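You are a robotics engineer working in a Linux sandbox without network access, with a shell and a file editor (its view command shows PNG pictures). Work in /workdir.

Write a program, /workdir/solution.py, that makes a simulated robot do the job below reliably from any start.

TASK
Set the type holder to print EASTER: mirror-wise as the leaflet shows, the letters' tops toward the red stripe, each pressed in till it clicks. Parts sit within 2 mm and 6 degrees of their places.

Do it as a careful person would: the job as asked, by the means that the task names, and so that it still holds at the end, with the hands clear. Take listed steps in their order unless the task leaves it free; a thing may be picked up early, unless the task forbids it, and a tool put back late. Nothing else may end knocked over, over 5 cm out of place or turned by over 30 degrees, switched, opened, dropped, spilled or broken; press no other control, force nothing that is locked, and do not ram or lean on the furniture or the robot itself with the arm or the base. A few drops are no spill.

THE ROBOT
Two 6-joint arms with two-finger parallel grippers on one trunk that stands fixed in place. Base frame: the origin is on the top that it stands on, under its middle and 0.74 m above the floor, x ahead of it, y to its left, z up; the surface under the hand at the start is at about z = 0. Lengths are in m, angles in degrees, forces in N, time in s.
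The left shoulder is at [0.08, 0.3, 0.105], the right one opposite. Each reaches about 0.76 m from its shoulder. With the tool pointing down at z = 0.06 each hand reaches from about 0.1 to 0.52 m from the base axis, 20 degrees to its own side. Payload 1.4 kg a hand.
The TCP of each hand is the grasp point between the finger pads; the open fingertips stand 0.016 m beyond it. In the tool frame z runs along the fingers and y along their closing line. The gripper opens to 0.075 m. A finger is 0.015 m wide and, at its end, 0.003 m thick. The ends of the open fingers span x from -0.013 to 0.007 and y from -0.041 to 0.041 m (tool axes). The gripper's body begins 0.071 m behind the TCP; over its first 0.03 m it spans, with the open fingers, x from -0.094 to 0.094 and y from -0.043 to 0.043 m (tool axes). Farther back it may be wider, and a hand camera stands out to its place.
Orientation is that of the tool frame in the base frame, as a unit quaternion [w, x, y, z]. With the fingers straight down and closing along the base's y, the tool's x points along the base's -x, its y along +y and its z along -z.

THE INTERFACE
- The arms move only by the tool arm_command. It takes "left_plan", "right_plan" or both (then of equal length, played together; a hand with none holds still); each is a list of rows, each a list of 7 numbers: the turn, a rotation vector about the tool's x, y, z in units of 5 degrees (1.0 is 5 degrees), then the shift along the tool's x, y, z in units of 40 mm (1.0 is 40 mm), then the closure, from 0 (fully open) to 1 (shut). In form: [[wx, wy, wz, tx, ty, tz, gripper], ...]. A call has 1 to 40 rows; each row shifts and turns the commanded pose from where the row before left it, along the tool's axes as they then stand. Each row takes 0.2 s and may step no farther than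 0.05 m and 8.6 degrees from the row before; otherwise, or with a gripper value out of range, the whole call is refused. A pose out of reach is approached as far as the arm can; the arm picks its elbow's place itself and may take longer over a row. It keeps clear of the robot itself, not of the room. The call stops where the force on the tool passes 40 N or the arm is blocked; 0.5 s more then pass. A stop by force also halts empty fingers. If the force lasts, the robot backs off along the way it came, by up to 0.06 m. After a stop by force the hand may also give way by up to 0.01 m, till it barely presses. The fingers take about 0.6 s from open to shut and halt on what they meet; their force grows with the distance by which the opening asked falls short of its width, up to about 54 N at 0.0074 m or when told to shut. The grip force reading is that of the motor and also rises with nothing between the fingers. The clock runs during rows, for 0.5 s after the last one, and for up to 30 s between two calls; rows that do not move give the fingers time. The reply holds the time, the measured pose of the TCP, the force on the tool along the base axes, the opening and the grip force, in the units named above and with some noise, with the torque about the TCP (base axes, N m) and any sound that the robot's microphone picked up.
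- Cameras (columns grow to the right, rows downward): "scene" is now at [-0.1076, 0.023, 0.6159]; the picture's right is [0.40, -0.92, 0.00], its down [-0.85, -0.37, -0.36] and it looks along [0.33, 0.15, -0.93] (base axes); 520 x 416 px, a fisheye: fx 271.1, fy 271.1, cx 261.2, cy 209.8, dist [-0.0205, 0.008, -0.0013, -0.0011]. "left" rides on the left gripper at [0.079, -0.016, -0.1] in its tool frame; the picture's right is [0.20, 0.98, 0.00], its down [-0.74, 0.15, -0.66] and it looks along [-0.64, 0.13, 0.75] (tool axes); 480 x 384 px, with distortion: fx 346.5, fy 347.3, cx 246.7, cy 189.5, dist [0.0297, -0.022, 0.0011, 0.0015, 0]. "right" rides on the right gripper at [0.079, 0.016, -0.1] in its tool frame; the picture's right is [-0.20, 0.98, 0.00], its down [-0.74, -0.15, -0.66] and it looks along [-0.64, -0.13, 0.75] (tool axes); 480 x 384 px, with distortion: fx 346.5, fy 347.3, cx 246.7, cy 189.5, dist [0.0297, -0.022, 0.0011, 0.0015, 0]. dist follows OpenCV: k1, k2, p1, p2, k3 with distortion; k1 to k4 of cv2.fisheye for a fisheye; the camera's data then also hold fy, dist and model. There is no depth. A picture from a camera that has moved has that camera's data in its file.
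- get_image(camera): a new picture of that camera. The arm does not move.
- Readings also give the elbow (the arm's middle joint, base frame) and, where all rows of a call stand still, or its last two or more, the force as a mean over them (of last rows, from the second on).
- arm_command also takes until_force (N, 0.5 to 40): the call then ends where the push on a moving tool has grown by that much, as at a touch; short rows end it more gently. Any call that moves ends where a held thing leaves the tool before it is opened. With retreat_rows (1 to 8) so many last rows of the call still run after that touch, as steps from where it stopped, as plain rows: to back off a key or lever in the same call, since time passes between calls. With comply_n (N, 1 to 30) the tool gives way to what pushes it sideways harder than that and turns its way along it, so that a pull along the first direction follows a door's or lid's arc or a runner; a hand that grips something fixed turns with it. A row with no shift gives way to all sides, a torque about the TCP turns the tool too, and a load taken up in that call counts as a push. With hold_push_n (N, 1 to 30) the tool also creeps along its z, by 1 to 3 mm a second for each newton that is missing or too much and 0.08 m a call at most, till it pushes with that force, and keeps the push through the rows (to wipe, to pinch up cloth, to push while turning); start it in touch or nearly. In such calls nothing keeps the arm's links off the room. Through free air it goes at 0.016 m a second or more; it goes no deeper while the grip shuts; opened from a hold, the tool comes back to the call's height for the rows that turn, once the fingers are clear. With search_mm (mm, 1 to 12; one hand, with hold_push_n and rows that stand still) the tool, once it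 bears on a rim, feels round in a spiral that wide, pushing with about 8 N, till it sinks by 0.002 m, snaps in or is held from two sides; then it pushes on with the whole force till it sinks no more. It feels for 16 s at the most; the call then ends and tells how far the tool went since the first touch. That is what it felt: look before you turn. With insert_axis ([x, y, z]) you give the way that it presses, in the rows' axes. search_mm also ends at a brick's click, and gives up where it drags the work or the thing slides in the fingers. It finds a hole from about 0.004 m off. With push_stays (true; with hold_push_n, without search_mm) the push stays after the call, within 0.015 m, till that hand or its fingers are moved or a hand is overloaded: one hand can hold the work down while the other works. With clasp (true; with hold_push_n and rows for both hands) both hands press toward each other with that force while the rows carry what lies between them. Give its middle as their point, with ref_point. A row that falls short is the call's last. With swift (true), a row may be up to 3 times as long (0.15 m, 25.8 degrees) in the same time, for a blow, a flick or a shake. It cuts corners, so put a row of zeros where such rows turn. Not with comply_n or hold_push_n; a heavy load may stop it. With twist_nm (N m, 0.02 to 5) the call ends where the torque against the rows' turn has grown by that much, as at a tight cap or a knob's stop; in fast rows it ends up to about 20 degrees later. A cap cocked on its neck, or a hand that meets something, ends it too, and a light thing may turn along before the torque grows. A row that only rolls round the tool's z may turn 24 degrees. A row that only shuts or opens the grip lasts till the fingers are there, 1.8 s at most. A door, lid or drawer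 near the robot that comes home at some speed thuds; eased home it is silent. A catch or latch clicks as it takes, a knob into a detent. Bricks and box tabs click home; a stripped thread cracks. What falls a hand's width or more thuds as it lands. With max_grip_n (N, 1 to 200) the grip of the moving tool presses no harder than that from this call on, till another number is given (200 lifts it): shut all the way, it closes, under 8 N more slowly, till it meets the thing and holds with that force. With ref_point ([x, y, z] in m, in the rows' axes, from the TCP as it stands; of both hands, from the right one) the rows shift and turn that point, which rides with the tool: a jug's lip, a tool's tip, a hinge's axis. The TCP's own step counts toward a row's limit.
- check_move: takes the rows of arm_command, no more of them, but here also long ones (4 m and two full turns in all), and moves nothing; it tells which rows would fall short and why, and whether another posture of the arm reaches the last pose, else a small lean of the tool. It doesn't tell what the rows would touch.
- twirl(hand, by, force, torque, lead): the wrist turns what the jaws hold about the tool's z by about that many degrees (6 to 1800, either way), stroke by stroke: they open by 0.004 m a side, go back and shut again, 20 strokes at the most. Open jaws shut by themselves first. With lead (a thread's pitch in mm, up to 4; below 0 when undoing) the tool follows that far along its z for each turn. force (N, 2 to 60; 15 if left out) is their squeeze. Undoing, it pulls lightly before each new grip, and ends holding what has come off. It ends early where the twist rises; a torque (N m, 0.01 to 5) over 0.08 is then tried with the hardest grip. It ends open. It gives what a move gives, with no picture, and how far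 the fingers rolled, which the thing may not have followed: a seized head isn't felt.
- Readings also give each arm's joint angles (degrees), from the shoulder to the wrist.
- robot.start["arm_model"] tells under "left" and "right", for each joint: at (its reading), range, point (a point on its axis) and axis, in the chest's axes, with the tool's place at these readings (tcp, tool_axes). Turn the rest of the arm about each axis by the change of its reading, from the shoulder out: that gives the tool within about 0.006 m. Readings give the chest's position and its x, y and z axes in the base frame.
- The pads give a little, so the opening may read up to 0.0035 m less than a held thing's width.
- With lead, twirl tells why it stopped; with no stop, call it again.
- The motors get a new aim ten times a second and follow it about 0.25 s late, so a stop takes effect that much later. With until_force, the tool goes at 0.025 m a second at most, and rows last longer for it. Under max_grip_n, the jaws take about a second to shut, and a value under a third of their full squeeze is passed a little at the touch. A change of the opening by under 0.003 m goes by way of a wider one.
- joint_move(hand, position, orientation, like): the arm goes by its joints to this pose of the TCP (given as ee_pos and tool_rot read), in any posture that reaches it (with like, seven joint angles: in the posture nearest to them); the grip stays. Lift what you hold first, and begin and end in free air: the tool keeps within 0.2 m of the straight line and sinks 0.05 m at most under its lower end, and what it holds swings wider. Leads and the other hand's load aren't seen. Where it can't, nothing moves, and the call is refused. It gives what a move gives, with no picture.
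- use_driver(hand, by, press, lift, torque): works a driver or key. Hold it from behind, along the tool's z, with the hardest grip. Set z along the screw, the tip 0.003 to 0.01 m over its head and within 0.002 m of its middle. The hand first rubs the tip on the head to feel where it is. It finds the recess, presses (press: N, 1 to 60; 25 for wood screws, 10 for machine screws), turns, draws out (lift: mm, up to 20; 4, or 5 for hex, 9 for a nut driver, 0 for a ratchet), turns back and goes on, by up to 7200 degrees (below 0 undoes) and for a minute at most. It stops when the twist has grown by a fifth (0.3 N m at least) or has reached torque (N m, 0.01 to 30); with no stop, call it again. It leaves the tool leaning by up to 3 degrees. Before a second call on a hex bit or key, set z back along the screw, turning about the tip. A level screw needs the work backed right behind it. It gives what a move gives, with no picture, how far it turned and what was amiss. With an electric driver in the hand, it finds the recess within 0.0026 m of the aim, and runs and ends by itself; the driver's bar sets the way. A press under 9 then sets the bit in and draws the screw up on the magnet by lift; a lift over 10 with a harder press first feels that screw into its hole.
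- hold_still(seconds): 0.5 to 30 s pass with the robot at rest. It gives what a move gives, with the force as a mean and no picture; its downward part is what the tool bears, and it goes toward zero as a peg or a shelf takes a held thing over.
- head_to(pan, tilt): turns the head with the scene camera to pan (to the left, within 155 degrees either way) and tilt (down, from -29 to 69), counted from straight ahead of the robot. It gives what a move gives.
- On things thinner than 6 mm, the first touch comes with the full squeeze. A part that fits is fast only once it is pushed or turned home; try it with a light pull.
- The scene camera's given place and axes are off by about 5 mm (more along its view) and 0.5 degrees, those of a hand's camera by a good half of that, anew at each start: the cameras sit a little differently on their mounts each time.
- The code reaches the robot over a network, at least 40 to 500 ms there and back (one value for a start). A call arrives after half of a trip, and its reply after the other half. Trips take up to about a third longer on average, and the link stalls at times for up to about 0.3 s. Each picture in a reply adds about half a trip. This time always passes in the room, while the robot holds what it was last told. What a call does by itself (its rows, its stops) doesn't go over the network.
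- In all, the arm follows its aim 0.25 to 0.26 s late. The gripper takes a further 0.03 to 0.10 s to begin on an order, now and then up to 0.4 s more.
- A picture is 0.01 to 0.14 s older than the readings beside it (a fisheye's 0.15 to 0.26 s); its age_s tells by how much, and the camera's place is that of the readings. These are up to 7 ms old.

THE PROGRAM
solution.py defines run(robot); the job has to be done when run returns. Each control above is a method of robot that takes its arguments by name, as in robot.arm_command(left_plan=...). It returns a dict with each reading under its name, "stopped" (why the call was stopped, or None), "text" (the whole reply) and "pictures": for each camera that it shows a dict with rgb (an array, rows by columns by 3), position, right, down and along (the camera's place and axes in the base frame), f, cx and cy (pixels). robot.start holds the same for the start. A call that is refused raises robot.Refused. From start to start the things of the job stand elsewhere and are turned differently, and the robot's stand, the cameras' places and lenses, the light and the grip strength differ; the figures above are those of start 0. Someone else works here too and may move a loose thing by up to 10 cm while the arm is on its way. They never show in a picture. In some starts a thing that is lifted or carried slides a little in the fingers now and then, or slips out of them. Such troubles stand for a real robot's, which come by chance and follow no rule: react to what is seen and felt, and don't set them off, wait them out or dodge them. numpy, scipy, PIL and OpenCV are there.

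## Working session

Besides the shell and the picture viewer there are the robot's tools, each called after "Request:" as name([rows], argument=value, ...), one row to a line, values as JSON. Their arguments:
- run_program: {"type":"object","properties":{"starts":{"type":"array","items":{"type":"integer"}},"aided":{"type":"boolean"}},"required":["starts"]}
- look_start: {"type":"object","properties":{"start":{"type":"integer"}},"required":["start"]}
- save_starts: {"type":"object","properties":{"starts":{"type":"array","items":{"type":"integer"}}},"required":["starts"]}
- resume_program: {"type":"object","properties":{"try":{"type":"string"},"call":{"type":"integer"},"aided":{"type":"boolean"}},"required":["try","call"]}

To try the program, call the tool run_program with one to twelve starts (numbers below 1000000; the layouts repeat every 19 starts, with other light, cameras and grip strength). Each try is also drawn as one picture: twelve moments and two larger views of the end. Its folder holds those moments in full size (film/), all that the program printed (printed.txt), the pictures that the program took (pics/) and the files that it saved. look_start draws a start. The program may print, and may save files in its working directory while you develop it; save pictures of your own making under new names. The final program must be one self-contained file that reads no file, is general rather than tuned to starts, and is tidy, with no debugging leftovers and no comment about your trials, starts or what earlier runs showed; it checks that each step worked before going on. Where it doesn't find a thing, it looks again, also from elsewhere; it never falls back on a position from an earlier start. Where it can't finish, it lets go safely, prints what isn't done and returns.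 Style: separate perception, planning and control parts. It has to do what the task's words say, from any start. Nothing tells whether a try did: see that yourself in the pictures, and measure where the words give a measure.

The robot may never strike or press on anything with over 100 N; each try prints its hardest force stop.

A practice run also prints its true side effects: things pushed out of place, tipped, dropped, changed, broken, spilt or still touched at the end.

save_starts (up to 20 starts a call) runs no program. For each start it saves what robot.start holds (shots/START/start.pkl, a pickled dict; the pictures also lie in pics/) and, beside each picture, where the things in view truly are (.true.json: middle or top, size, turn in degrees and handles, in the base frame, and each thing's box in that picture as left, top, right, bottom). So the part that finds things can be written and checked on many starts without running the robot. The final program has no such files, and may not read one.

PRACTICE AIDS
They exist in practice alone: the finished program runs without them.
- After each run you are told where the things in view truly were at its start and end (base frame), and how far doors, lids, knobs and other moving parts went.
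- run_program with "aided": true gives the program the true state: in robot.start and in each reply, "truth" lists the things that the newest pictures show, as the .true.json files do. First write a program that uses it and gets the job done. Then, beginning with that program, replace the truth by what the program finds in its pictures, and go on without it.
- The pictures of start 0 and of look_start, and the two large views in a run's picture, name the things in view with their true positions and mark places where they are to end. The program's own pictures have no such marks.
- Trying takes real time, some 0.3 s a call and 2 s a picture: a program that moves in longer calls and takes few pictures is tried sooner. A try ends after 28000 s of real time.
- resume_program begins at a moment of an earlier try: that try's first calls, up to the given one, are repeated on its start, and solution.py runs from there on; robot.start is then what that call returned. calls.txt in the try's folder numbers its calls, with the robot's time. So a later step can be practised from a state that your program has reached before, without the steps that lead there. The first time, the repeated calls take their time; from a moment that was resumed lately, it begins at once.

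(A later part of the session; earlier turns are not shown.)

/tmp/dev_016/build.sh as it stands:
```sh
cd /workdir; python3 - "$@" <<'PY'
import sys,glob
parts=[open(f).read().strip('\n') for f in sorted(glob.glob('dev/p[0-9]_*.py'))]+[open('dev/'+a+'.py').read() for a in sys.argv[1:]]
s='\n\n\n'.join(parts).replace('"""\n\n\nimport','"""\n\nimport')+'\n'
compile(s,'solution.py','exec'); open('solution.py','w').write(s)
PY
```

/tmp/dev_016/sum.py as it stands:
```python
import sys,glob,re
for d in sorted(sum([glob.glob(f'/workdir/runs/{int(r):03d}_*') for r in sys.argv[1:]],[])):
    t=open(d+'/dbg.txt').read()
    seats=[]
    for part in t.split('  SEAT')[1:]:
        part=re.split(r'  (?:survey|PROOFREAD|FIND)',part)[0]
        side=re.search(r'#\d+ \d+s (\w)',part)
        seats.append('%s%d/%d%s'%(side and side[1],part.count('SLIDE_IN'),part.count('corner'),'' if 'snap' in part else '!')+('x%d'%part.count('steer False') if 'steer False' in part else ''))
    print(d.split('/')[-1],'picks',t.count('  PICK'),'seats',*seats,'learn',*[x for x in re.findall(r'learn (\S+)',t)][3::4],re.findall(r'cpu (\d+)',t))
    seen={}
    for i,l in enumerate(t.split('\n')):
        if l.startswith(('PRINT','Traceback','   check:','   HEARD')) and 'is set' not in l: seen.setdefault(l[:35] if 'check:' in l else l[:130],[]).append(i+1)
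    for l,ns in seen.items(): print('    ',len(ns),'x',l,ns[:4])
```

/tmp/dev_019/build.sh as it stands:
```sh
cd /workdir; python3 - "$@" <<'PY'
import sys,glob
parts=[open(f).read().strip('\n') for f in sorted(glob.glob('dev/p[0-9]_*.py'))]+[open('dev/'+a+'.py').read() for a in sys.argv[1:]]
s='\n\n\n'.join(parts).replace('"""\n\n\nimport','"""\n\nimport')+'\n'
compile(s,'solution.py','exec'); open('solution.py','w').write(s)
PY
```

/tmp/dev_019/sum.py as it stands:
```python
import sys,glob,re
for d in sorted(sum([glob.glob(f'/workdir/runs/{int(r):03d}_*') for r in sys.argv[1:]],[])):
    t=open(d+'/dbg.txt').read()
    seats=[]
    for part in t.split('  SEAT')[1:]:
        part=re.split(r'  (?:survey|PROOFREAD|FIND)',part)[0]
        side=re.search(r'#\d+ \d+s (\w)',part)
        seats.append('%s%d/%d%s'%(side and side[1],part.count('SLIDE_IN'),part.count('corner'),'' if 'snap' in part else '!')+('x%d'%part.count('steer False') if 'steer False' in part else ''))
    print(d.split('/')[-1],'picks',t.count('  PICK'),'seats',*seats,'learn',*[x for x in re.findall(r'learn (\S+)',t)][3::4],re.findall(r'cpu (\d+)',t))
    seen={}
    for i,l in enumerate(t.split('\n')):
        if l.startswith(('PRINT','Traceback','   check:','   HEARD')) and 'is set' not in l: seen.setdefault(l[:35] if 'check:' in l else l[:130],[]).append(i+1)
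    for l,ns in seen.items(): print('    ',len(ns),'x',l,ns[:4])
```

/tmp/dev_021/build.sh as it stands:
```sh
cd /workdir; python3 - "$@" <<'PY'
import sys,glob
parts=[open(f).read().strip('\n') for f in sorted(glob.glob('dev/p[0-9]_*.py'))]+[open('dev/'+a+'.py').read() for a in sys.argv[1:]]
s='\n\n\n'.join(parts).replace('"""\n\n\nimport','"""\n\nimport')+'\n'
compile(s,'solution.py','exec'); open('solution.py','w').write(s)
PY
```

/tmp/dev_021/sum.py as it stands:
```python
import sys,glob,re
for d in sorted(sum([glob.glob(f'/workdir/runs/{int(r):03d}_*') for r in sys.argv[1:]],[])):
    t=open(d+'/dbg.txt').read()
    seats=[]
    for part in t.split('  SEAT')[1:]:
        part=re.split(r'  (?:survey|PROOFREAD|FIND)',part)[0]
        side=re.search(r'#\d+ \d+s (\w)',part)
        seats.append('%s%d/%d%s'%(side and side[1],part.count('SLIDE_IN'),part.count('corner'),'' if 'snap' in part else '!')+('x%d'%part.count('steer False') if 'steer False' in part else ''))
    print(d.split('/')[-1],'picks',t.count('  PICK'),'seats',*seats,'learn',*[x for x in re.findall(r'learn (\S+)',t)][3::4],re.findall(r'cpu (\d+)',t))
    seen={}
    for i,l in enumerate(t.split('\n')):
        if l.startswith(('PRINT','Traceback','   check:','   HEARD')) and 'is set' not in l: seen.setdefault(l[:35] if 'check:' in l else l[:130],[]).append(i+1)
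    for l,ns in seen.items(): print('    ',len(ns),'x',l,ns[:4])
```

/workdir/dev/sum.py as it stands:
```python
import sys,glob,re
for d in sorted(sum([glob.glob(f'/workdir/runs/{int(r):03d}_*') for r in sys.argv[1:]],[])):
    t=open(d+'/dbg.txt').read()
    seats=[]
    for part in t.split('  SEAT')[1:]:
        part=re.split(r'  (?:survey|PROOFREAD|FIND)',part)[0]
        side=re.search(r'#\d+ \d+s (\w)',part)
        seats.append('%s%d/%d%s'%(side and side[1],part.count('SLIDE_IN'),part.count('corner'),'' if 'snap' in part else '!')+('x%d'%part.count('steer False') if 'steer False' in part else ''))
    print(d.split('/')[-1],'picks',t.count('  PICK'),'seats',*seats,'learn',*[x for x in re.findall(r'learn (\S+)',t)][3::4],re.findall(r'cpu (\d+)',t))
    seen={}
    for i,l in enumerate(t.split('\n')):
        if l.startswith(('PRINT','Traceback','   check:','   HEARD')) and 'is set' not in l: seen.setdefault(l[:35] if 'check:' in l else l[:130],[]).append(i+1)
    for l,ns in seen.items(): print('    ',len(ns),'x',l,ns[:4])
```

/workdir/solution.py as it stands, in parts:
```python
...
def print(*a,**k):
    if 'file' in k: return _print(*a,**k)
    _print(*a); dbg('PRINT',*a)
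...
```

Request:
run_program(starts=[191,192,193,198,207,197,199,200,203,205,201,206])

```text
start 191: the program ran to its end; ended at 671 s after 323 calls; force stops 0; side effects: none; picture: runs/028_start191/film.png
truly, at the start (base frame, m): letter e block middle [0.342, 0.241, 0.014], turned -134.0 degrees; letter a block middle [0.383, -0.062, 0.02], turned 34.0 degrees; letter s block middle [0.374, -0.014, 0.02], turned -17.0 degrees; letter t block middle [0.262, -0.063, 0.02], turned 179.0 degrees; letter e block middle [0.189, 0.051, 0.011], turned -163.0 degrees; letter r block middle [0.421, -0.109, 0.02], turned -88.0 degrees; letter y block middle [0.39, -0.285, 0.02], turned -90.0 degrees; letter p block middle [0.295, -0.22, 0.02], turned -90.0 degrees; project board middle [0.34, -0.07, 0.003], turned -90.0 degrees; type holder middle [0.315, -0.07, 0.017], turned -90.0 degrees; letter stamp leaflet middle [0.603, -0.114, 0.133], turned -87.0 degrees; egg-shaped soap middle [0.27, 0.59, 0.009], turned -170.0 degrees; glue bottle middle [0.68, -0.55, 0.088], turned -110.0 degrees; masking tape middle [0.57, -0.63, 0.013], turned 110.0 degrees
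truly, at the end (base frame, m): letter e block middle [0.315, -0.029, 0.034], turned -90.0 degrees; letter a block middle [0.315, -0.11, 0.034], turned -90.0 degrees; letter s block middle [0.315, -0.083, 0.034], turned 90.0 degrees; letter t block middle [0.315, -0.056, 0.034], turned -90.0 degrees; letter e block middle [0.315, -0.137, 0.034], turned -91.0 degrees; letter r block middle [0.315, -0.002, 0.034], turned -90.0 degrees; letter p block middle [0.295, -0.22, 0.02], turned -90.0 degrees; letter y block middle [0.39, -0.285, 0.02], turned -90.0 degrees; type holder middle [0.315, -0.07, 0.017], turned -90.0 degrees; project board middle [0.34, -0.07, 0.003], turned -90.0 degrees
EASTER is set: each letter clicked in and was seen in its slot.

start 192: the program ran to its end; ended at 538 s after 313 calls; force stops 0; side effects: none; picture: runs/028_start192/film.png
truly, at the start (base frame, m): letter e block middle [0.257, -0.169, 0.02], turned -151.0 degrees; letter a block middle [0.403, -0.083, 0.02], turned 67.0 degrees; letter s block middle [0.481, 0.171, 0.011], turned -142.0 degrees; letter t block middle [0.244, -0.036, 0.02], turned -79.0 degrees; letter e block middle [0.446, -0.273, 0.02], turned 108.0 degrees; letter r block middle [0.272, 0.02, 0.02], turned 175.0 degrees; letter y block middle [0.39, -0.335, 0.02], turned -90.0 degrees; letter p block middle [0.295, -0.27, 0.02], turned -90.0 degrees; project board middle [0.34, -0.12, 0.003], turned -90.0 degrees; type holder middle [0.315, -0.12, 0.017], turned -90.0 degrees; letter stamp leaflet middle [0.593, -0.176, 0.133], turned -93.0 degrees; egg-shaped soap middle [0.27, 0.54, 0.009], turned -170.0 degrees; glue bottle middle [0.68, -0.6, 0.088], turned -110.0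 degrees; masking tape middle [0.57, -0.68, 0.013], turned 110.0 degrees
truly, at the end (base frame, m): letter e block middle [0.315, -0.187, 0.034], turned -89.0 degrees; letter a block middle [0.315, -0.16, 0.034], turned -90.0 degrees; letter s block middle [0.314, -0.133, 0.034], turned 90.0 degrees; letter t block middle [0.314, -0.106, 0.034], turned -90.0 degrees; letter e block middle [0.314, -0.079, 0.034], turned -90.0 degrees; letter r block middle [0.314, -0.052, 0.034], turned -90.0 degrees; egg-shaped soap middle [0.27, 0.54, 0.009], turned -170.0 degrees; letter p block middle [0.295, -0.27, 0.02], turned -90.0 degrees; letter y block middle [0.39, -0.335, 0.02], turned -90.0 degrees; type holder middle [0.314, -0.12, 0.017], turned -90.0 degrees; project board middle [0.34, -0.12, 0.003], turned -90.0 degrees
EASTER is set: each letter clicked in and was seen in its slot.

start 193: the program ran to its end; ended at 584 s after 302 calls; force stops 0; side effects: none; picture: runs/028_start193/film.png
truly, at the start (base frame, m): letter e block middle [0.247, 0.107, 0.02], turned -70.0 degrees; letter a block middle [0.451, -0.292, 0.02], turned 148.0 degrees; letter s block middle [0.391, -0.185, 0.02], turned -101.0 degrees; letter t block middle [0.44, -0.038, 0.02], turned 154.0 degrees; letter e block middle [0.226, 0.157, 0.02], turned 106.0 degrees; letter r block middle [0.187, -0.134, 0.011], turned 165.0 degrees; letter y block middle [0.39, -0.335, 0.02], turned -90.0 degrees; letter p block middle [0.295, -0.27, 0.02], turned -90.0 degrees; project board middle [0.34, -0.12, 0.003], turned -90.0 degrees; type holder middle [0.315, -0.12, 0.017], turned -90.0 degrees; letter stamp leaflet middle [0.609, -0.133, 0.133], turned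 -95.0 degrees; egg-shaped soap middle [0.27, 0.54, 0.009], turned -170.0 degrees; glue bottle middle [0.68, -0.6, 0.088], turned -110.0 degrees
truly, at the end (base frame, m): letter e block middle [0.314, -0.187, 0.034], turned -90.0 degrees; letter a block middle [0.315, -0.16, 0.034], turned -91.0 degrees; letter s block middle [0.315, -0.133, 0.034], turned -91.0 degrees; letter t block middle [0.315, -0.106, 0.034], turned -91.0 degrees; letter e block middle [0.316, -0.079, 0.034], turned -91.0 degrees; letter r block middle [0.316, -0.052, 0.034], turned -90.0 degrees; egg-shaped soap middle [0.27, 0.54, 0.009], turned -170.0 degrees; letter p block middle [0.295, -0.27, 0.02], turned -90.0 degrees; letter y block middle [0.39, -0.335, 0.02], turned -90.0 degrees; type holder middle [0.315, -0.12, 0.017], turned -91.0 degrees; project board middle [0.34, -0.12, 0.003], turned -90.0 degrees
EASTER is set: each letter clicked in and was seen in its slot.

start 198: the program ran to its end; ended at 616 s after 330 calls; force stops 0; side effects: none; picture: runs/028_start198/film.png
truly, at the start (base frame, m): letter e block middle [0.191, 0.133, 0.02], turned 74.0 degrees; letter s block middle [0.34, -0.141, 0.02], turned -106.0 degrees; letter t block middle [0.15, -0.015, 0.011], turned 13.0 degrees; letter e block middle [0.217, 0.209, 0.014], turned 176.0 degrees; letter r block middle [0.377, 0.049, 0.02], turned 60.0 degrees; letter y block middle [0.34, -0.335, 0.02], turned -90.0 degrees; letter stamp leaflet middle [0.553, -0.191, 0.133], turned -90.0 degrees; letter p block middle [0.245, -0.27, 0.02], turned -90.0 degrees; project board middle [0.29, -0.12, 0.003], turned -90.0 degrees; type holder middle [0.265, -0.12, 0.017],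 turned -90.0 degrees; egg-shaped soap middle [0.22, 0.54, 0.009], turned -170.0 degrees; glue bottle middle [0.63, -0.6, 0.088], turned -110.0 degrees
truly, at the end (base frame, m): letter e block middle [0.264, -0.187, 0.034], turned -90.0 degrees; letter a block middle [0.264, -0.16, 0.034], turned -90.0 degrees; letter s block middle [0.264, -0.133, 0.034], turned 90.0 degrees; letter t block middle [0.264, -0.106, 0.034], turned -90.0 degrees; letter e block middle [0.264, -0.079, 0.034], turned -90.0 degrees; letter r block middle [0.265, -0.052, 0.034], turned -90.0 degrees; letter p block middle [0.245, -0.27, 0.02], turned -90.0 degrees; letter y block middle [0.34, -0.335, 0.02], turned -90.0 degrees; type holder middle [0.264, -0.12, 0.017], turned -90.0 degrees; project board middle [0.29, -0.12, 0.003], turned -90.0 degrees; masking tape middle [0.52, -0.68, 0.013], turned 110.0 degrees; letter stamp leaflet middle [0.553, -0.191, 0.133], turned -90.0 degrees
EASTER is set: each letter clicked in and was seen in its slot.

start 207: the program ran to its end; ended at 720 s after 383 calls; force stops 0; side effects: none; picture: runs/028_start207/film.png
truly, at the start (base frame, m): letter e block middle [0.109, 0.061, 0.017], turned -116.0 degrees; letter a block middle [0.351, -0.244, 0.02], turned 148.0 degrees; letter s block middle [0.098, -0.041, 0.011], turned 164.0 degrees; letter t block middle [0.277, -0.123, 0.02], turned 31.0 degrees; letter e block middle [0.348, -0.071, 0.02], turned 96.0 degrees; letter r block middle [0.125, 0.009, 0.02], turned 119.0 degrees; letter y block middle [0.29, -0.335, 0.02], turned -90.0 degrees; letter stamp leaflet middle [0.493, -0.157, 0.133], turned -89.0 degrees; letter p block middle [0.195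, -0.27, 0.02], turned -90.0 degrees; project board middle [0.24, -0.12, 0.003], turned -90.0 degrees; type holder middle [0.215, -0.12, 0.017], turned -90.0 degrees; egg-shaped soap middle [0.17, 0.54, 0.009], turned -170.0 degrees; glue bottle middle [0.58, -0.6, 0.088], turned -110.0 degrees; masking tape middle [0.47, -0.68, 0.013], turned 110.0 degrees
truly, at the end (base frame, m): letter e block middle [0.215, -0.079, 0.034], turned -90.0 degrees; letter a block middle [0.215, -0.16, 0.034], turned -90.0 degrees; letter s block middle [0.215, -0.133, 0.034], turned 90.0 degrees; letter t block middle [0.215, -0.106, 0.034], turned -90.0 degrees; letter e block middle [0.215, -0.187, 0.034], turned -90.0 degrees; letter r block middle [0.215, -0.052, 0.034], turned -90.0 degrees; letter y block middle [0.29, -0.335, 0.02], turned -90.0 degrees; letter p block middle [0.195, -0.27, 0.02], turned -90.0 degrees; type holder middle [0.215, -0.12, 0.017], turned -90.0 degrees; project board middle [0.24, -0.12, 0.003], turned -90.0 degrees; masking tape middle [0.47, -0.68, 0.013], turned 110.0 degrees; letter stamp leaflet middle [0.493, -0.157, 0.133], turned -89.0 degrees; glue bottle middle [0.58, -0.6, 0.088], turned -110.0 degrees
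EASTER is set: each letter clicked in and was seen in its slot.

start 197: the program ran to its end; ended at 573 s after 316 calls; force stops 0; side effects: none; picture: runs/028_start197/film.png
truly, at the start (base frame, m): letter e block middle [0.382, 0.083, 0.02], turned 30.0 degrees; letter a block middle [0.37, -0.176, 0.02], turned 78.0 degrees; letter s block middle [0.374, -0.009, 0.02], turned -20.0 degrees; letter t block middle [0.368, -0.241, 0.02], turned -56.0 degrees; letter e block middle [0.374, -0.099, 0.02], turned -167.0 degrees; letter r block middle [0.427, 0.182, 0.016], turned 79.0 degrees; letter y block middle [0.34, -0.285, 0.02], turned -90.0 degrees; letter p block middle [0.245, -0.22, 0.02], turned -90.0 degrees; project board middle [0.29, -0.07, 0.003], turned -90.0 degrees; type holder middle [0.265, -0.07, 0.017], turned -90.0 degrees; letter stamp leaflet middle [0.556, -0.06, 0.133], turned -91.0 degrees; glue bottle middle [0.63, -0.55, 0.088], turned -110.0 degrees; egg-shaped soap middle [0.22, 0.59, 0.009], turned -170.0 degrees
truly, at the end (base frame, m): letter e block middle [0.265, -0.029, 0.034], turned -90.0 degrees; letter a block middle [0.265, -0.11, 0.034], turned -89.0 degrees; letter s block middle [0.265, -0.083, 0.034], turned -90.0 degrees; letter t block middle [0.265, -0.056, 0.034], turned -89.0 degrees; letter e block middle [0.265, -0.137, 0.034], turned -90.0 degrees; letter r block middle [0.265, -0.002, 0.034], turned -89.0 degrees; letter y block middle [0.34, -0.285, 0.02], turned -90.0 degrees; letter p block middle [0.245, -0.22, 0.02], turned -90.0 degrees; type holder middle [0.265, -0.07, 0.017], turned -90.0 degrees; project board middle [0.29, -0.07, 0.003], turned -90.0 degrees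; masking tape middle [0.52, -0.63, 0.013], turned 110.0 degrees
EASTER is set: each letter clicked in and was seen in its slot.

start 199: the program ran to its end; ended at 461 s after 276 calls; force stops 0; side effects: none; picture: runs/028_start199/film.png
truly, at the start (base frame, m): letter e block middle [0.233, -0.194, 0.02], turned 173.0 degrees; letter a block middle [0.205, -0.297, 0.017], turned 121.0 degrees; letter s block middle [0.435, -0.188, 0.02], turned 87.0 degrees; letter e block middle [0.431, 0.04, 0.02], turned -137.0 degrees; letter r block middle [0.28, -0.005, 0.02], turned -8.0 degrees; project board middle [0.34, -0.22, 0.003], turned -90.0 degrees; type holder middle [0.315, -0.22, 0.017], turned -90.0 degrees; letter p block middle [0.295, -0.37, 0.02], turned -90.0 degrees; letter y block middle [0.39, -0.435, 0.02], turned -90.0 degrees; letter stamp leaflet middle [0.575, -0.28, 0.133], turned -91.0 degrees; egg-shaped soap middle [0.27, 0.44, 0.009], turned -170.0 degrees
truly, at the end (base frame, m): letter e block middle [0.316, -0.288, 0.034], turned -89.0 degrees; letter a block middle [0.316, -0.261, 0.034], turned -90.0 degrees; letter s block middle [0.316, -0.234, 0.034], turned 90.0 degrees; letter t block middle [0.316, -0.207, 0.034], turned -90.0 degrees; letter e block middle [0.316, -0.18, 0.034], turned -90.0 degrees; letter r block middle [0.316, -0.153, 0.034], turned -89.0 degrees; egg-shaped soap middle [0.27, 0.44, 0.009], turned -170.0 degrees; letter p block middle [0.295, -0.37, 0.02], turned -90.0 degrees; letter y block middle [0.39, -0.435, 0.02], turned -90.0 degrees; type holder middle [0.316, -0.22, 0.017], turned -90.0 degrees; project board middle [0.34, -0.22, 0.003], turned -90.0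 degrees; letter stamp leaflet middle [0.575, -0.28, 0.133], turned -91.0 degrees
EASTER is set: each letter clicked in and was seen in its slot.

start 200: the program ran to its end; ended at 510 s after 317 calls; force stops 0; side effects: none; picture: runs/028_start200/film.png
truly, at the start (base frame, m): letter e block middle [0.352, 0.018, 0.02], turned 47.0 degrees; letter a block middle [0.248, -0.084, 0.02], turned 54.0 degrees; letter s block middle [0.386, -0.063, 0.02], turned -43.0 degrees; letter t block middle [0.142, -0.309, 0.014], turned 142.0 degrees; letter e block middle [0.228, 0.118, 0.018], turned 43.0 degrees; letter r block middle [0.346, 0.075, 0.02], turned 121.0 degrees; letter y block middle [0.39, -0.385, 0.02], turned -90.0 degrees; letter p block middle [0.295, -0.32, 0.02], turned -90.0 degrees; project board middle [0.34, -0.17, 0.003], turned -90.0 degrees; type holder middle [0.315, -0.17, 0.017], turned -90.0 degrees; letter stamp leaflet middle [0.582, -0.158, 0.133], turned -93.0 degrees
truly, at the end (base frame, m): letter e block middle [0.315, -0.238, 0.034], turned -90.0 degrees; letter a block middle [0.315, -0.211, 0.034], turned -89.0 degrees; letter s block middle [0.314, -0.184, 0.034], turned -89.0 degrees; letter t block middle [0.314, -0.157, 0.034], turned -89.0 degrees; letter e block middle [0.314, -0.13, 0.034], turned -90.0 degrees; letter r block middle [0.314, -0.103, 0.034], turned -90.0 degrees; egg-shaped soap middle [0.27, 0.49, 0.009], turned -170.0 degrees; letter p block middle [0.295, -0.32, 0.02], turned -90.0 degrees; letter y block middle [0.39, -0.385, 0.02], turned -90.0 degrees; type holder middle [0.314, -0.17, 0.017], turned -90.0 degrees; project board middle [0.34, -0.17, 0.003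], turned -90.0 degrees
EASTER is set: each letter clicked in and was seen in its slot.

start 203: the program ran to its end; ended at 389 s after 242 calls; force stops 0; side effects: none; picture: runs/028_start203/film.png
truly, at the start (base frame, m): letter e block middle [0.185, -0.132, 0.02], turned -50.0 degrees; letter a block middle [0.156, -0.226, 0.017], turned -127.0 degrees; letter s block middle [0.384, -0.174, 0.02], turned -137.0 degrees; letter e block middle [0.353, -0.091, 0.02], turned 126.0 degrees; letter r block middle [0.185, 0.072, 0.02], turned -153.0 degrees; letter y block middle [0.34, -0.385, 0.02], turned -90.0 degrees; letter p block middle [0.245, -0.32, 0.02], turned -90.0 degrees; letter stamp leaflet middle [0.559, -0.186, 0.133], turned -97.0 degrees; project board middle [0.29, -0.17, 0.003], turned -90.0 degrees; type holder middle [0.265, -0.17, 0.017], turned -90.0 degrees; glue bottle middle [0.63, -0.65, 0.088], turned -110.0 degrees
truly, at the end (base frame, m): letter e block middle [0.265, -0.238, 0.034], turned -90.0 degrees; letter a block middle [0.265, -0.211, 0.034], turned -89.0 degrees; letter s block middle [0.265, -0.184, 0.034], turned -91.0 degrees; letter t block middle [0.265, -0.157, 0.034], turned -90.0 degrees; letter e block middle [0.265, -0.13, 0.034], turned -90.0 degrees; letter r block middle [0.265, -0.103, 0.034], turned -90.0 degrees; egg-shaped soap middle [0.22, 0.49, 0.009], turned -170.0 degrees; letter p block middle [0.245, -0.32, 0.02], turned -90.0 degrees; letter y block middle [0.34, -0.385, 0.02], turned -90.0 degrees; type holder middle [0.265, -0.17, 0.017], turned -90.0 degrees; project board middle [0.29, -0.17, 0.003], turned -90.0 degrees; letter stamp leaflet middle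 [0.559, -0.186, 0.133], turned -97.0 degrees
EASTER is set: each letter clicked in and was seen in its slot.

start 205: the program ran to its end; ended at 623 s after 341 calls; force stops 0; side effects: none; picture: runs/028_start205/film.png
truly, at the start (base frame, m): letter e block middle [0.394, 0.152, 0.014], turned 144.0 degrees; letter s block middle [0.185, -0.174, 0.02], turned 68.0 degrees; letter t block middle [0.345, -0.2, 0.02], turned -19.0 degrees; letter e block middle [0.078, -0.15, 0.014], turned -26.0 degrees; letter r block middle [0.389, -0.126, 0.02], turned 170.0 degrees; letter y block middle [0.34, -0.385, 0.02], turned -90.0 degrees; letter p block middle [0.245, -0.32, 0.02], turned -90.0 degrees; project board middle [0.29, -0.17, 0.003], turned -90.0 degrees; type holder middle [0.265, -0.17, 0.017], turned -90.0 degrees; letter stamp leaflet middle [0.553, -0.072, 0.133], turned -88.0 degrees; egg-shaped soap middle [0.22, 0.49, 0.009], turned -170.0 degrees; glue bottle middle [0.63, -0.65, 0.088], turned -110.0 degrees
truly, at the end (base frame, m): letter e block middle [0.265, -0.129, 0.034], turned -91.0 degrees; letter a block middle [0.264, -0.21, 0.034], turned -91.0 degrees; letter s block middle [0.264, -0.183, 0.034], turned 88.0 degrees; letter t block middle [0.265, -0.156, 0.034], turned -91.0 degrees; letter e block middle [0.264, -0.237, 0.034], turned -91.0 degrees; letter r block middle [0.265, -0.102, 0.034], turned -91.0 degrees; egg-shaped soap middle [0.22, 0.49, 0.009], turned -170.0 degrees; letter p block middle [0.245, -0.32, 0.02], turned -90.0 degrees; letter y block middle [0.34, -0.385, 0.02], turned -90.0 degrees; type holder middle [0.264, -0.17, 0.017], turned -91.0 degrees; project board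 middle [0.29, -0.17, 0.003], turned -90.0 degrees
Setback with the A: the A slipped out of the fingers
Setback with the R: the R slipped out of the fingers
EASTER is set: each letter clicked in and was seen in its slot.

start 201: the program ran to its end; ended at 425 s after 252 calls; force stops 0; side effects: none; picture: runs/028_start201/film.png
truly, at the start (base frame, m): letter e block middle [0.349, -0.068, 0.02], turned 102.0 degrees; letter a block middle [0.276, -0.185, 0.02], turned -67.0 degrees; letter s block middle [0.273, -0.008, 0.02], turned -16.0 degrees; letter t block middle [0.122, -0.098, 0.02], turned 138.0 degrees; letter e block middle [0.339, 0.075, 0.02], turned -35.0 degrees; letter r block middle [0.187, -0.001, 0.02], turned 103.0 degrees; letter stamp leaflet middle [0.493, -0.251, 0.133], turned -93.0 degrees; project board middle [0.24, -0.17, 0.003], turned -90.0 degrees; type holder middle [0.215, -0.17, 0.017], turned -90.0 degrees; letter p block middle [0.195, -0.32, 0.02], turned -90.0 degrees; egg-shaped soap middle [0.17, 0.49, 0.009], turned -170.0 degrees
truly, at the end (base frame, m): letter e block middle [0.215, -0.237, 0.034], turned -90.0 degrees; letter a block middle [0.215, -0.21, 0.034], turned -90.0 degrees; letter s block middle [0.215, -0.183, 0.034], turned -90.0 degrees; letter t block middle [0.215, -0.156, 0.034], turned -90.0 degrees; letter e block middle [0.215, -0.129, 0.034], turned -90.0 degrees; letter r block middle [0.215, -0.102, 0.034], turned -90.0 degrees; letter p block middle [0.195, -0.32, 0.02], turned -90.0 degrees; letter y block middle [0.29, -0.385, 0.02], turned -90.0 degrees; type holder middle [0.215, -0.17, 0.017], turned -90.0 degrees; project board middle [0.24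, -0.17, 0.003], turned -90.0 degrees; letter stamp leaflet middle [0.493, -0.251, 0.133], turned -93.0 degrees; masking tape middle [0.47, -0.73, 0.013], turned 110.0 degrees
EASTER is set: each letter clicked in and was seen in its slot.

start 206: the program ran to its end; ended at 443 s after 233 calls; force stops 0; side effects: none; picture: runs/028_start206/film.png
truly, at the start (base frame, m): letter e block middle [0.352, 0.04, 0.02], turned -82.0 degrees; letter a block middle [0.349, -0.113, 0.02], turned -75.0 degrees; letter s block middle [0.353, -0.299, 0.02], turned 120.0 degrees; letter t block middle [0.382, -0.225, 0.02], turned 131.0 degrees; letter e block middle [0.207, -0.188, 0.02], turned -85.0 degrees; letter r block middle [0.205, 0.104, 0.014], turned 2.0 degrees; letter stamp leaflet middle [0.553, -0.227, 0.133], turned -85.0 degrees; project board middle [0.29, -0.22, 0.003], turned -90.0 degrees; letter y block middle [0.34, -0.435, 0.02], turned -90.0 degrees; type holder middle [0.265, -0.22, 0.017], turned -90.0 degrees; letter p block middle [0.245, -0.37, 0.02], turned -90.0 degrees
truly, at the end (base frame, m): letter e block middle [0.266, -0.179, 0.034], turned -89.0 degrees; letter a block middle [0.266, -0.26, 0.034], turned -90.0 degrees; letter s block middle [0.266, -0.233, 0.034], turned -90.0 degrees; letter t block middle [0.266, -0.206, 0.034], turned -90.0 degrees; letter e block middle [0.266, -0.287, 0.034], turned -90.0 degrees; letter r block middle [0.266, -0.152, 0.034], turned -90.0 degrees; egg-shaped soap middle [0.22, 0.44, 0.009], turned -170.0 degrees; letter p block middle [0.245, -0.37, 0.02], turned -90.0 degrees; letter y block middle [0.34, -0.435, 0.02], turned -90.0 degrees; type holder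 middle [0.266, -0.22, 0.017], turned -90.0 degrees; project board middle [0.29, -0.22, 0.003], turned -90.0 degrees; letter stamp leaflet middle [0.553, -0.227, 0.133], turned -85.0 degrees
EASTER is set: each letter clicked in and was seen in its slot.
```

```bash
cd /workdir; cp -r dev /tmp/dev_028; python3 dev/sum.py 28; for d in runs/028_*; do echo $d snaps $(grep -c "heard: snap" $d/dbg.txt) pops $(grep -c "pop" $d/dbg.txt) push $(grep -c PUSH_ON $d/dbg.txt) other: $(grep -io "heard.*" $d/dbg.txt | grep -v "heard: snap" | head -3) tipsNone: $(grep "tips" $d/dbg.txt | grep None | awk '{print $2}' | tr '\n' ' '); done; grep -n -B12 -A6 "PRINT Setback" runs/028_start205/dbg.txt | cut -c1-200
```

```text
028_start191 picks 9 seats r1/3 r1/3 r1/2 r1/3 r1/3 r1/3 learn 0.72 0.71 ['69']
028_start192 picks 8 seats r1/2 r1/2 r1/3 r1/3 r1/2 r1/3 learn 1.40 0.77 ['69']
028_start193 picks 8 seats r1/3 r1/2 r1/3 r1/3 r1/3 r1/3 learn 0.63 1.34 ['66']
028_start197 picks 8 seats r1/3 r1/3 r1/3 r1/3 r1/3 r1/3 learn 0.65 0.98 ['53']
028_start198 picks 9 seats r1/2 r1/2 r1/3 r1/3 r1/3 l1/3 learn 0.71 0.89 ['70']
028_start199 picks 7 seats r1/4 r1/3 r1/3 r1/2 r1/4 r1/3 learn 0.64 1.28 ['62']
028_start200 picks 8 seats r1/3 r1/3 r1/3 r1/3 l1/2 r1/3 learn 0.57 1.50 ['64']
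028_start201 picks 7 seats r1/3 r1/3 r1/2 r1/2 r1/3 r1/3 learn 0.61 ['50']
028_start203 picks 6 seats r1/3 r1/4 r1/3 r1/3 r1/3 r1/3 learn 0.69 ['49']
028_start205 picks 10 seats r1/3 r1/3 r1/3 r1/4 r1/2 r1/2 learn 0.81 1.03 ['63']
     1 x PRINT Setback with the A: the A slipped out of the fingers [104]
     1 x PRINT Setback with the R: the R slipped out of the fingers [429]
028_start206 picks 6 seats r1/2 r1/3 r1/3 r1/2 r1/4 r1/3 learn 0.68 ['54']
028_start207 picks 12 seats r1/3 r1/3 r1/2 r1/3 r1/3 r1/3 learn 0.55 1.12 ['80']
runs/028_start191 snaps 6 pops 0 push 0 other: tipsNone: 1 1
runs/028_start192 snaps 6 pops 0 push 0 other: tipsNone: 1 1
runs/028_start193 snaps 6 pops 0 push 0 other: tipsNone: 1 1
runs/028_start197 snaps 6 pops 0 push 0 other: tipsNone: 1 1
runs/028_start198 snaps 6 pops 0 push 0 other: tipsNone: 1 1
runs/028_start199 snaps 6 pops 0 push 0 other: tipsNone: 1 1 2
runs/028_start200 snaps 6 pops 0 push 0 other: tipsNone: 1 1 2
runs/028_start201 snaps 6 pops 0 push 0 other: tipsNone: 1 1 2 3
runs/028_start203 snaps 6 pops 0 push 0 other: tipsNone: 1 1 2
runs/028_start205 snaps 6 pops 0 push 0 other: tipsNone: 1 1
runs/028_start206 snaps 6 pops 0 push 0 other: tipsNone: 1 1
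runs/028_start207 snaps 6 pops 0 push 0 other: tipsNone: 1 1 2 2
92-   tips 8 [358.8 113.7 162.4 152.1] [-0.2  5.9  2. ]
93-   #62 seen A+2.33[  -0.5   -0.2  -61.3  228.  -393.5   19.8]
94-  PICK A 1
95-    #64 115s r 9  (228,-391,70 y-61 p-7) F [-0.5, -0.2, -0.1] gap 42.0 
96-   travel right (227,-392,68 y-61 p-7) True [-0.   0.3 -0.1 -0.1  1.1 -2.2]
97-   #65 follow A ('1.44', np.True_) [-0.3 -0.3 -0.5  1.2 -0.5 -0.3]
98-    #66 118s r 5 {'until_force': 12} (228,-394,36 y-62 p-7) F [-1.0, -0.6, 1.4] gap 42.0 
99-   #67 follow A ('1.39', np.True_) [ 0.1 -0.1  0.5 -0.3  0.2 -0.4]
100-    #68 120s r 2  (228,-393,35 y-62 p-7) F [0.0, 0.3, -1.2] gap 26.8 
101-    #69 122s r 5  (227,-394,64 y-62 p-7) F [0.3, -0.2, -0.4] gap 26.8 
102-  DELIVER 1
103-   #70 follow A ('1.38', np.True_) [-1.  -0.1 -0.3 -0.4  0.3  0.4]
104:PRINT Setback with the A: the A slipped out of the fingers
105-    #74 135s r 22  (177,-440,119 y-50 p0) F [0.0, 0.3, -0.3] gap 74.4 
106-   travel right (176,-438,120 y-50 p0) True [-0.3 -0.1 -0.4 -2.1 -0.4  1.4]
107-   #75 holder 0.89 448 True
108-  survey [ -90.   265.8 -160.6] True True E(389,157) Y(338,-372) R(387,-117) T(344,-190) P(243,-307) A(179,-406) S(181,-161)
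109-  FIND A 
110-    #78 140s r 8  (184,-405,83 y-45 p0) F [-0.5, -0.3, 0.4] gap 74.4 
--
417-  PICK R 5
418-    #291 536s r 12  (392,-115,68 y-10 p-7) F [0.5, 0.4, 0.5] gap 42.0 
419-   travel right (390,-116,69 y-10 p-8) True [-0.1  0.3  0.4 -1.7  1.2  1.8]
420-   #292 follow R ('1.46', np.True_) [ 0.1  1.2 -0.3 -0.2 -0.9  0.4]
421-    #293 539s r 5 {'until_force': 12} (391,-115,42 y-10 p-8) F [0.6, -0.7, -0.1] gap 42.0 
422-   #294 follow R ('1.41', np.True_) [-0.3  1.   0.2  0.5 -0.3 -0.1]
423-    #295 541s r 2 {'until_force': 12} (390,-116,38 y-10 p-8) F [-0.1, 0.3, -0.2] gap 42.0 
424-   #296 follow R ('1.41', np.True_) [-0.4  1.   0.2 -0.3  0.3 -0.2]
425-    #297 542s r 2  (390,-116,37 y-10 p-7) F [-0.1, -0.3, 1.1] gap 27.0 
426-    #298 544s r 5  (388,-116,64 y-10 p-7) F [0.2, -0.1, -0.2] gap 27.0 
427-  DELIVER 5
428-   #299 follow R ('1.43', np.True_) [-0.   0.9 -0.1  0.3  0.7  0.3]
429:PRINT Setback with the R: the R slipped out of the fingers
430-    #303 555s r 22  (178,-439,120 y-50 p0) F [0.7, 0.2, 1.2] gap 74.8 
431-   travel right (176,-438,120 y-50 p0) True [-0.1 -0.2  0.1 -2.3  1.1 -0.3]
432-   #304 holder 0.95 181 True
433-  survey [ -90.8  265.7 -160.5] True True R(387,-117) Y(338,-372) P(243,-307)
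434-  FIND R 
435-    #307 563s r 22  (390,-116,86 y-45 p0) F [-1.1, -1.0, -0.2] gap 74.8 
```

View /workdir/runs/028_start205/film.png

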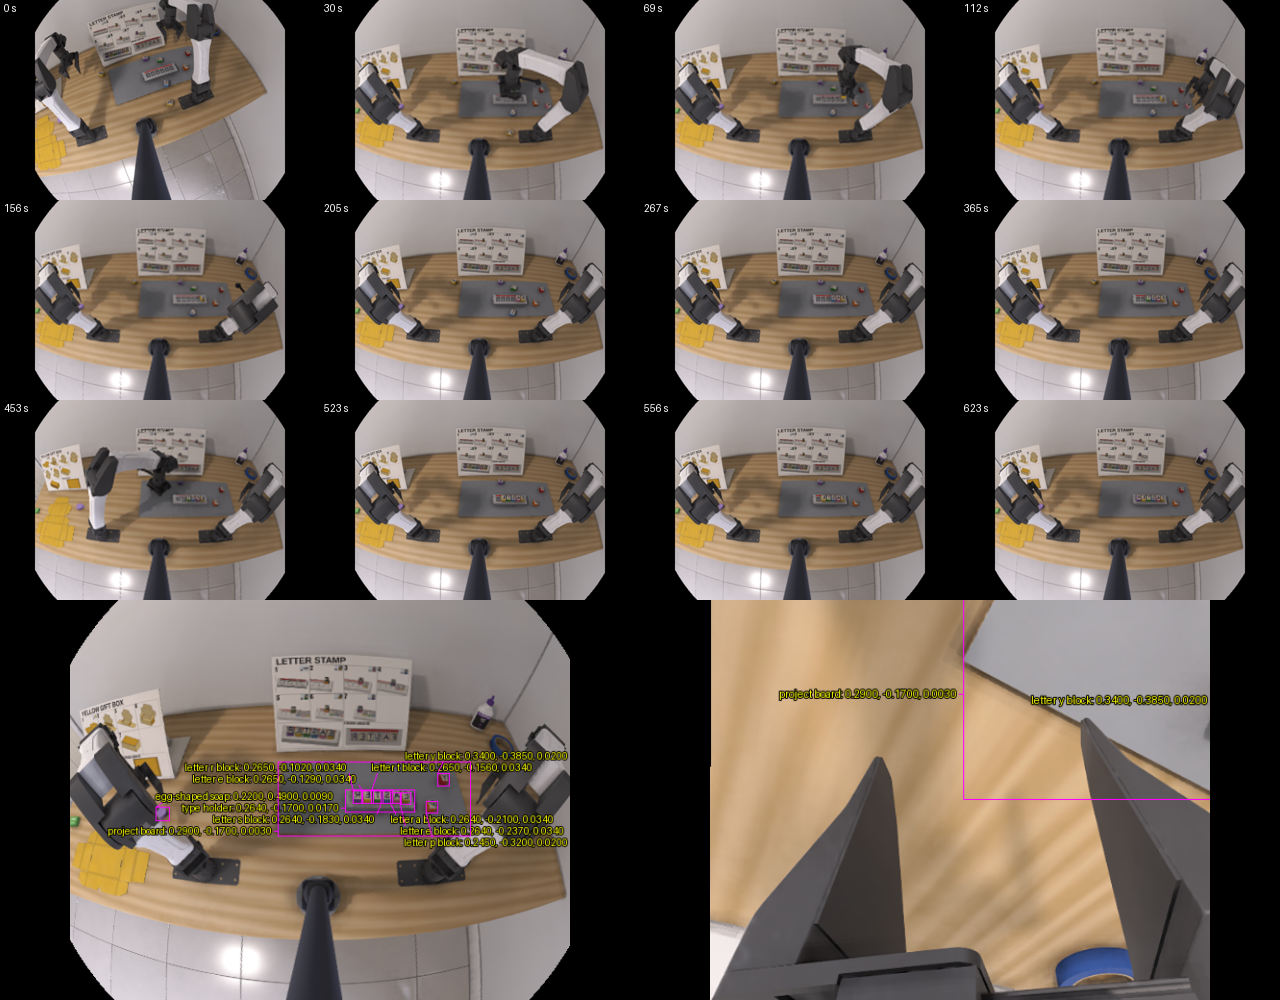

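```bash
cd /workdir; sh dev/build.sh; wc -l solution.py; awk 'length>120' solution.py; python3 -m pyflakes solution.py 2>&1 | head; grep -n "open(\|pickle\|dbg\|truth\|TODO\|XXX\|trial\|earlier run" solution.py; python3 - <<'EOF'
import ast,re,collections
s=open('/workdir/solution.py').read(); t=ast.parse(s)
names=collections.Counter(re.findall(r'[A-Za-z_]\w*',s))
defs=[n.name for n in ast.walk(t) if isinstance(n,(ast.FunctionDef,ast.ClassDef))]
defs+=[x.id for n in ast.walk(t) if isinstance(n,ast.Assign) for tg in n.targets for x in ast.walk(tg) if isinstance(x,ast.Name)]
defs+=[x.attr for n in ast.walk(t) if isinstance(n,ast.Assign) for tg in n.targets for x in ast.walk(tg) if isinstance(x,ast.Attribute)]
print('unused:',sorted({d for d in defs if names[d]<2 and not d.startswith('__')}))
EOF
cat dev/p4_scene.py; sed -n '/^    def press_home/,/^class Job/p;/^    def deliver/,$p' solution.py
```

```text
2067 solution.py
python3.13: No module named pyflakes
unused: []
# ======================================================================================
# Perception of the whole table.
# ======================================================================================

FINE_STEP = 2.5 * MM


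def top_view(view, camera, height, step):
    """A grid of points on a level over the whole work area, and their pixels."""
    xs, ys = np.arange(-0.04, 0.68, step), np.arange(-0.62, 0.62, step)
    points = np.stack([*np.meshgrid(xs, ys, indexing="ij"), np.full((len(xs), len(ys)), height)], -1)
    return points, view.project(apply(inverse(camera), points))


def find_outline(view, camera, edges, height, step, yaws):
    """Poses on a level at which the picture has edges like these, as (score, pose), best first."""
    points, pixels = top_view(view, camera, height, step)
    cues, which = np.unique(edges.cue, return_inverse=True)
    shown = ndimage.binary_erosion(sample(view.hidden, pixels) == 0, iterations=2)[..., None]
    images = [ndimage.gaussian_filter(sample(view.channel(cue), pixels), 1.0) for cue in cues]
    slopes = [np.stack(np.gradient(image), -1) for image in images]
    directions = np.concatenate([shown * slope / (np.linalg.norm(slope, axis=2, keepdims=True) + 0.02)
                                 for slope in slopes], 2).astype(np.float32)
    radius = int(np.linalg.norm(edges.points, axis=1).max() / step) + 1
    directions = np.pad(directions, ((radius, radius), (radius, radius), (0, 0)))
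    found = []
    for yaw in yaws:
        rows, columns = np.round(apply(turn(Z, yaw), edges.points)[:, :2] / step).astype(int).T + radius
        kernel = np.zeros((2 * radius + 1, 2 * radius + 1, len(cues), 2), np.float32)
        np.add.at(kernel, (rows, columns, which), apply(turn(Z, yaw), edges.inward)[:, :2] / len(rows))
        scores = cv2.matchTemplate(directions, kernel.reshape(*kernel.shape[:2], -1), cv2.TM_CCORR)
        best = np.unravel_index(np.argmax(scores), scores.shape)
        found.append((scores[best], shift(points[best]) @ turn(Z, yaw)))
    return sorted(found, key=lambda item: -item[0])


def find_holder(view, camera, yaws, filled):
    """The best fit of the holder anywhere in a picture, for these yaws."""
    guesses = []
    for _, pose in find_outline(view, camera, HOLDER_EDGES, HOLDER_TOP, FINE_STEP, yaws):
        if len(guesses) < 4 and not any(is_near(pose, other, 8 * MM, 12) for other in guesses):
            guesses.append(pose)
    fits = [fit_holder(view, inverse(camera) @ guess, 3 * MM, filled) for guess in guesses]
    return max(fits, key=lambda fit: fit.count * fit.support)


def shows_holder(fit, expected=False):
    """Whether a fit is good enough; less will do where the holder was just seen, as the hand hides much of it."""
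    least_support, least_count = (0.56, 55) if expected else (0.62, 80)
    return fit.support > least_support and fit.count > least_count


def find_board(view, camera):
    score, pose = find_outline(view, camera, BOARD_EDGES, BOARD_THICKNESS, 5 * MM, range(0, 180, 2))[0]
    return pose if score > 0.25 else None


def find_leaflet(view, camera):
    score, pose = find_outline(view, camera, LEAFLET_EDGES, 0, 5 * MM, range(-140, -38, 2))[0]
    return pose if score > 0.45 else None


def colour_spots(view, points, pixels, excluded):
    """Patches of a body's colour in a top view, as (letter, point), the largest first."""
    spots = []
    for letter in BODY_CHROMA:
        colour = sample(view.likeness(letter) * (excluded == 0), pixels)
        near, wide = (ndimage.uniform_filter(colour, size) * (size * FINE_STEP) ** 2 for size in (13, 25))
        area = near - 0.7 * (wide - near)
        peaked = ndimage.gaussian_filter(colour, 3)
        peaks = (peaked == ndimage.maximum_filter(peaked, 13)) & (area > 35 * MM * MM)
        spots += [(size, letter, point) for size, point in zip(area[peaks], points[peaks])]
    return [spot[1:] for spot in sorted(spots, key=lambda spot: -spot[0])]


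def busy_spots(view, points, pixels, excluded):
    """Block-sized patches with edges in all directions, in a top view of the bench between the arms."""
    free = (sample(excluded, pixels) == 0) & (clearances(ROBOT_BOXES, points[:, :, None] * [1, 1, 0]).min(-1) > 18 * MM)
    down, across = np.gradient(sample(np.log(view.smooth.mean(2) + 12), pixels)) * free
    a, b, c = (ndimage.gaussian_filter(product, 3.5) for product in (down * down, across * across, down * across))
    weaker = (a + b) / 2 - np.hypot((a - b) / 2, c)
    peaks = (weaker == ndimage.maximum_filter(weaker, 11)) & (weaker > 0.042 ** 2)
    return points[peaks & (np.abs(points[..., 0] - 0.18) < 0.15) & (np.abs(points[..., 1]) < 0.24)]


def spot_blocks(view, camera, world):
    """Rough places of the loose blocks in a picture from high up.

    Their sides tell their letters; one that shows only its face gets the letter UNKNOWN.
    """
    points, pixels = top_view(view, camera, 18 * MM, FINE_STEP)
    excluded = view.hidden | fixture_mask(view, camera, world, 2)
    holder = box_corners(np.r_[-HOLDER_HALF, -HOLDER_HEIGHT], np.r_[HOLDER_HALF, 0])
    covered = view.outline(apply(inverse(camera) @ world.holder, holder), 3) | fixture_mask(view, camera, world, 4)
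    spots = [(letter, point + 7 * MM * unit((point - camera[:3, 3]) * [1, 1, 0]), 22 * MM)
             for letter, point in colour_spots(view, points, pixels, excluded)]
    spots += [(UNKNOWN, point, 32 * MM) for point in busy_spots(view, points, pixels, excluded | covered)]
    blocks = []
    for letter, place, spacing in spots:
        if world.is_in_work_area(place) and all(level_distance(place, block.place) > spacing for block in blocks):
            blocks.append(Block(letter, shift([*place[:2], world.floor_height(place) + BLOCK_HALF[2]])))
    return blocks
    def press_home(self):
        """Tells whether the block is down in its slot; it is pressed there till it clicks."""
        hand = self.hand
        hand.press(10)
        is_down = hand.clicked or self.measure(hand.look())[2, 3] < SLOT_DEPTH / 2
        if is_down and not hand.clicked:
            hand.press(18)
        hand.press(LIGHT_FORCE)
        return is_down

    def push_on_top(self, force):
        """Presses the block, which the hand has let go of, with the tips of the shut fingers."""
        hand = self.hand
        on_top = pose_of(hand.tool[:3, :3], apply(self.seat, BLOCK_HALF[2] * Z)) @ shift(-FINGER_TIP * Z)
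        hand.move(shift(HOVER * Z) @ on_top)
        hand.grip(0)
        if hand.opening > 5 * MM:
            hand.let_go()
            raise Setback(f"the fingers are not clear of the {self.letter}")
        hand.move(shift(10 * MM * Z) @ on_top, until_force=BUMP_FORCE)
        hand.press(force)
        hand.press(LIGHT_FORCE)
        hand.lift()

    def run(self):
        hand = self.hand
        corners = entry_corners(hand.arm, self.lookout.world, self.seat, hand.load_in_tool)[:2]
        hand.clicked = False
        for corner in 2 * corners:
            if (self.steer(leaning(corner, LANDING * [1, 1, 0] + HOVER * Z), 3 * MM)
                    and self.steer(leaning(corner, LANDING), 1.6 * MM)):
                self.slide_in(corner)
                if self.press_home():
                    return
            hand.move(shift(self.seat[2, 3] * Z + HOVER * Z - (hand.camera @ hand.load.pose)[2, 3] * Z) @ hand.tool)
        raise Setback(f"the {self.letter} does not find its slot")


class Job:
    def deliver(self, slot, may_seat):
        """Takes the block in the hand to its slot, or to where it is best taken anew. Gives that place."""
        hand = self.lookout.hand
        may_seat = hand.measure_load(hand.look()) and hand.load.read and may_seat
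        load = hand.load_in_tool
        options = self.chooser.ranked(self.planner(slot, hand.tool[:3, 3]).destinations(hand.side, load))
        for pose, is_seat in [option for option in options if may_seat or not option[1]][:10]:
            if hand.travel(self.world, shift(HOVER * Z) @ pose @ inverse(load), onward=pose @ inverse(load)):
                if is_seat:
                    self.seat(hand, slot, pose)
                else:
                    self.put_down(hand, pose)
                return pose[:3, 3]
        raise Setback(f"the {hand.load.letter} can't be brought anywhere")

    def put_down(self, hand, pose):
        """Lowers the block till it touches and lets go, if the spot is still free."""
        view, letter = hand.look(), hand.load.letter
        hand.measure_load(view)
        view.hidden |= view.outline(apply(hand.load.pose, BLOCK_CORNERS), 6)
        if blocks_in_view(view, hand.camera, self.world, pose[:3, 3], 35 * MM):
            raise Setback(f"a block lies where the {letter} was to be put")
        tool = pose @ inverse(hand.load_in_tool)
        if not hand.move(shift(7 * MM * Z) @ tool, until_force=BUMP_FORCE):
            hand.move(shift(-5 * MM * Z) @ tool, 1.5 * MM, until_force=4)
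        elif (hand.tool - tool)[2, 3] > 9 * MM:
            raise Setback(f"something is in the way of the {letter}")
        self.world.note(Block(letter, pose))
        hand.let_go()

    def seat(self, hand, slot, pose):
        """A block that neither clicks nor shows in its seat still counts as loose, and so is taken anew."""
        insertion = Insertion(self.lookout, pose)
        insertion.run()
        self.world.filled.add(slot)
        self.attempt(hand.let_go)
        for force in (15, 25):
            if not hand.clicked:
                self.attempt(insertion.push_on_top, force)
        if hand.clicked:
            return
        if slot in self.proofread():
            self.world.filled.remove(slot)
            self.world.note(Block(WORD[slot], pose))
            self.chooser.setbacks += 2
        else:
            self.unclicked.add(slot)

    def set_letter(self, slot):
        """Works at one slot till it is filled or the steps are used up."""
        lookout, letter = self.lookout, WORD[slot]
        near, stale, failures = None, True, 0
        lookout.start_afresh()
        for _ in range(self.STEPS_PER_LETTER):
            try:
                if stale:
                    lookout.survey()
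                    stale = False
                if not lookout.hand.load:
                    self.pick(lookout.find(letter, self.world.holder[:3, 3] if near is None else near), slot)
                    failures = 0
                near = self.deliver(slot, may_seat=failures < 2)
            except self.troubles as trouble:
                print(f"Setback with the {letter}: {trouble}")
                stale, failures = True, failures + 1
                self.chooser.setbacks += 1
            if slot in self.world.filled or self.chooser.setbacks >= self.SETBACKS_PER_LETTER:
                break
        if lookout.hand.load:
            self.attempt(self.give_up, slot)

    def give_up(self, slot):
        """Leaves the hand empty: the block goes to a free spot, or else straight down till it touches."""
        hand = self.lookout.hand
        self.attempt(self.deliver, slot, False)
        if hand.load:
            hand.move(shift(-hand.tool[2, 3] * Z) @ hand.tool, 4 * MM, until_force=6)
            hand.let_go()

    def attempt(self, step, *arguments):
        """The result of a step, or None after a setback."""
        try:
            return step(*arguments)
        except self.troubles as trouble:
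            print(f"Setback: {trouble}")
            return None

    def proofread(self):
        """The slots in which the right letter was not seen."""
        unseen = self.attempt(self.lookout.unseen_slots)
        if unseen is None:
            self.attempt(self.lookout.survey)
            unseen = self.attempt(self.lookout.unseen_slots)
        return self.world.filled if unseen is None else unseen

    def run(self):
        slots = range(len(WORD))
        for slot in [*slots, *slots]:
            if slot not in self.world.filled:
                self.set_letter(slot)
        unseen = self.proofread()
        self.attempt(self.lookout.park, self.lookout.hand)
        faults = {"not set": set(slots) - self.world.filled, "no click was heard": self.unclicked,
                  "not seen in its slot": self.world.filled & unseen}
        for fault, faulty in faults.items():
            for slot in sorted(faulty):
                print(f"Not done: letter {slot + 1} ({WORD[slot]}), {fault}.")
        if not any(faults.values()):
            print(f"{WORD} is set: each letter clicked in and was seen in its slot.")


def run(robot):
    Job(robot).run()
```

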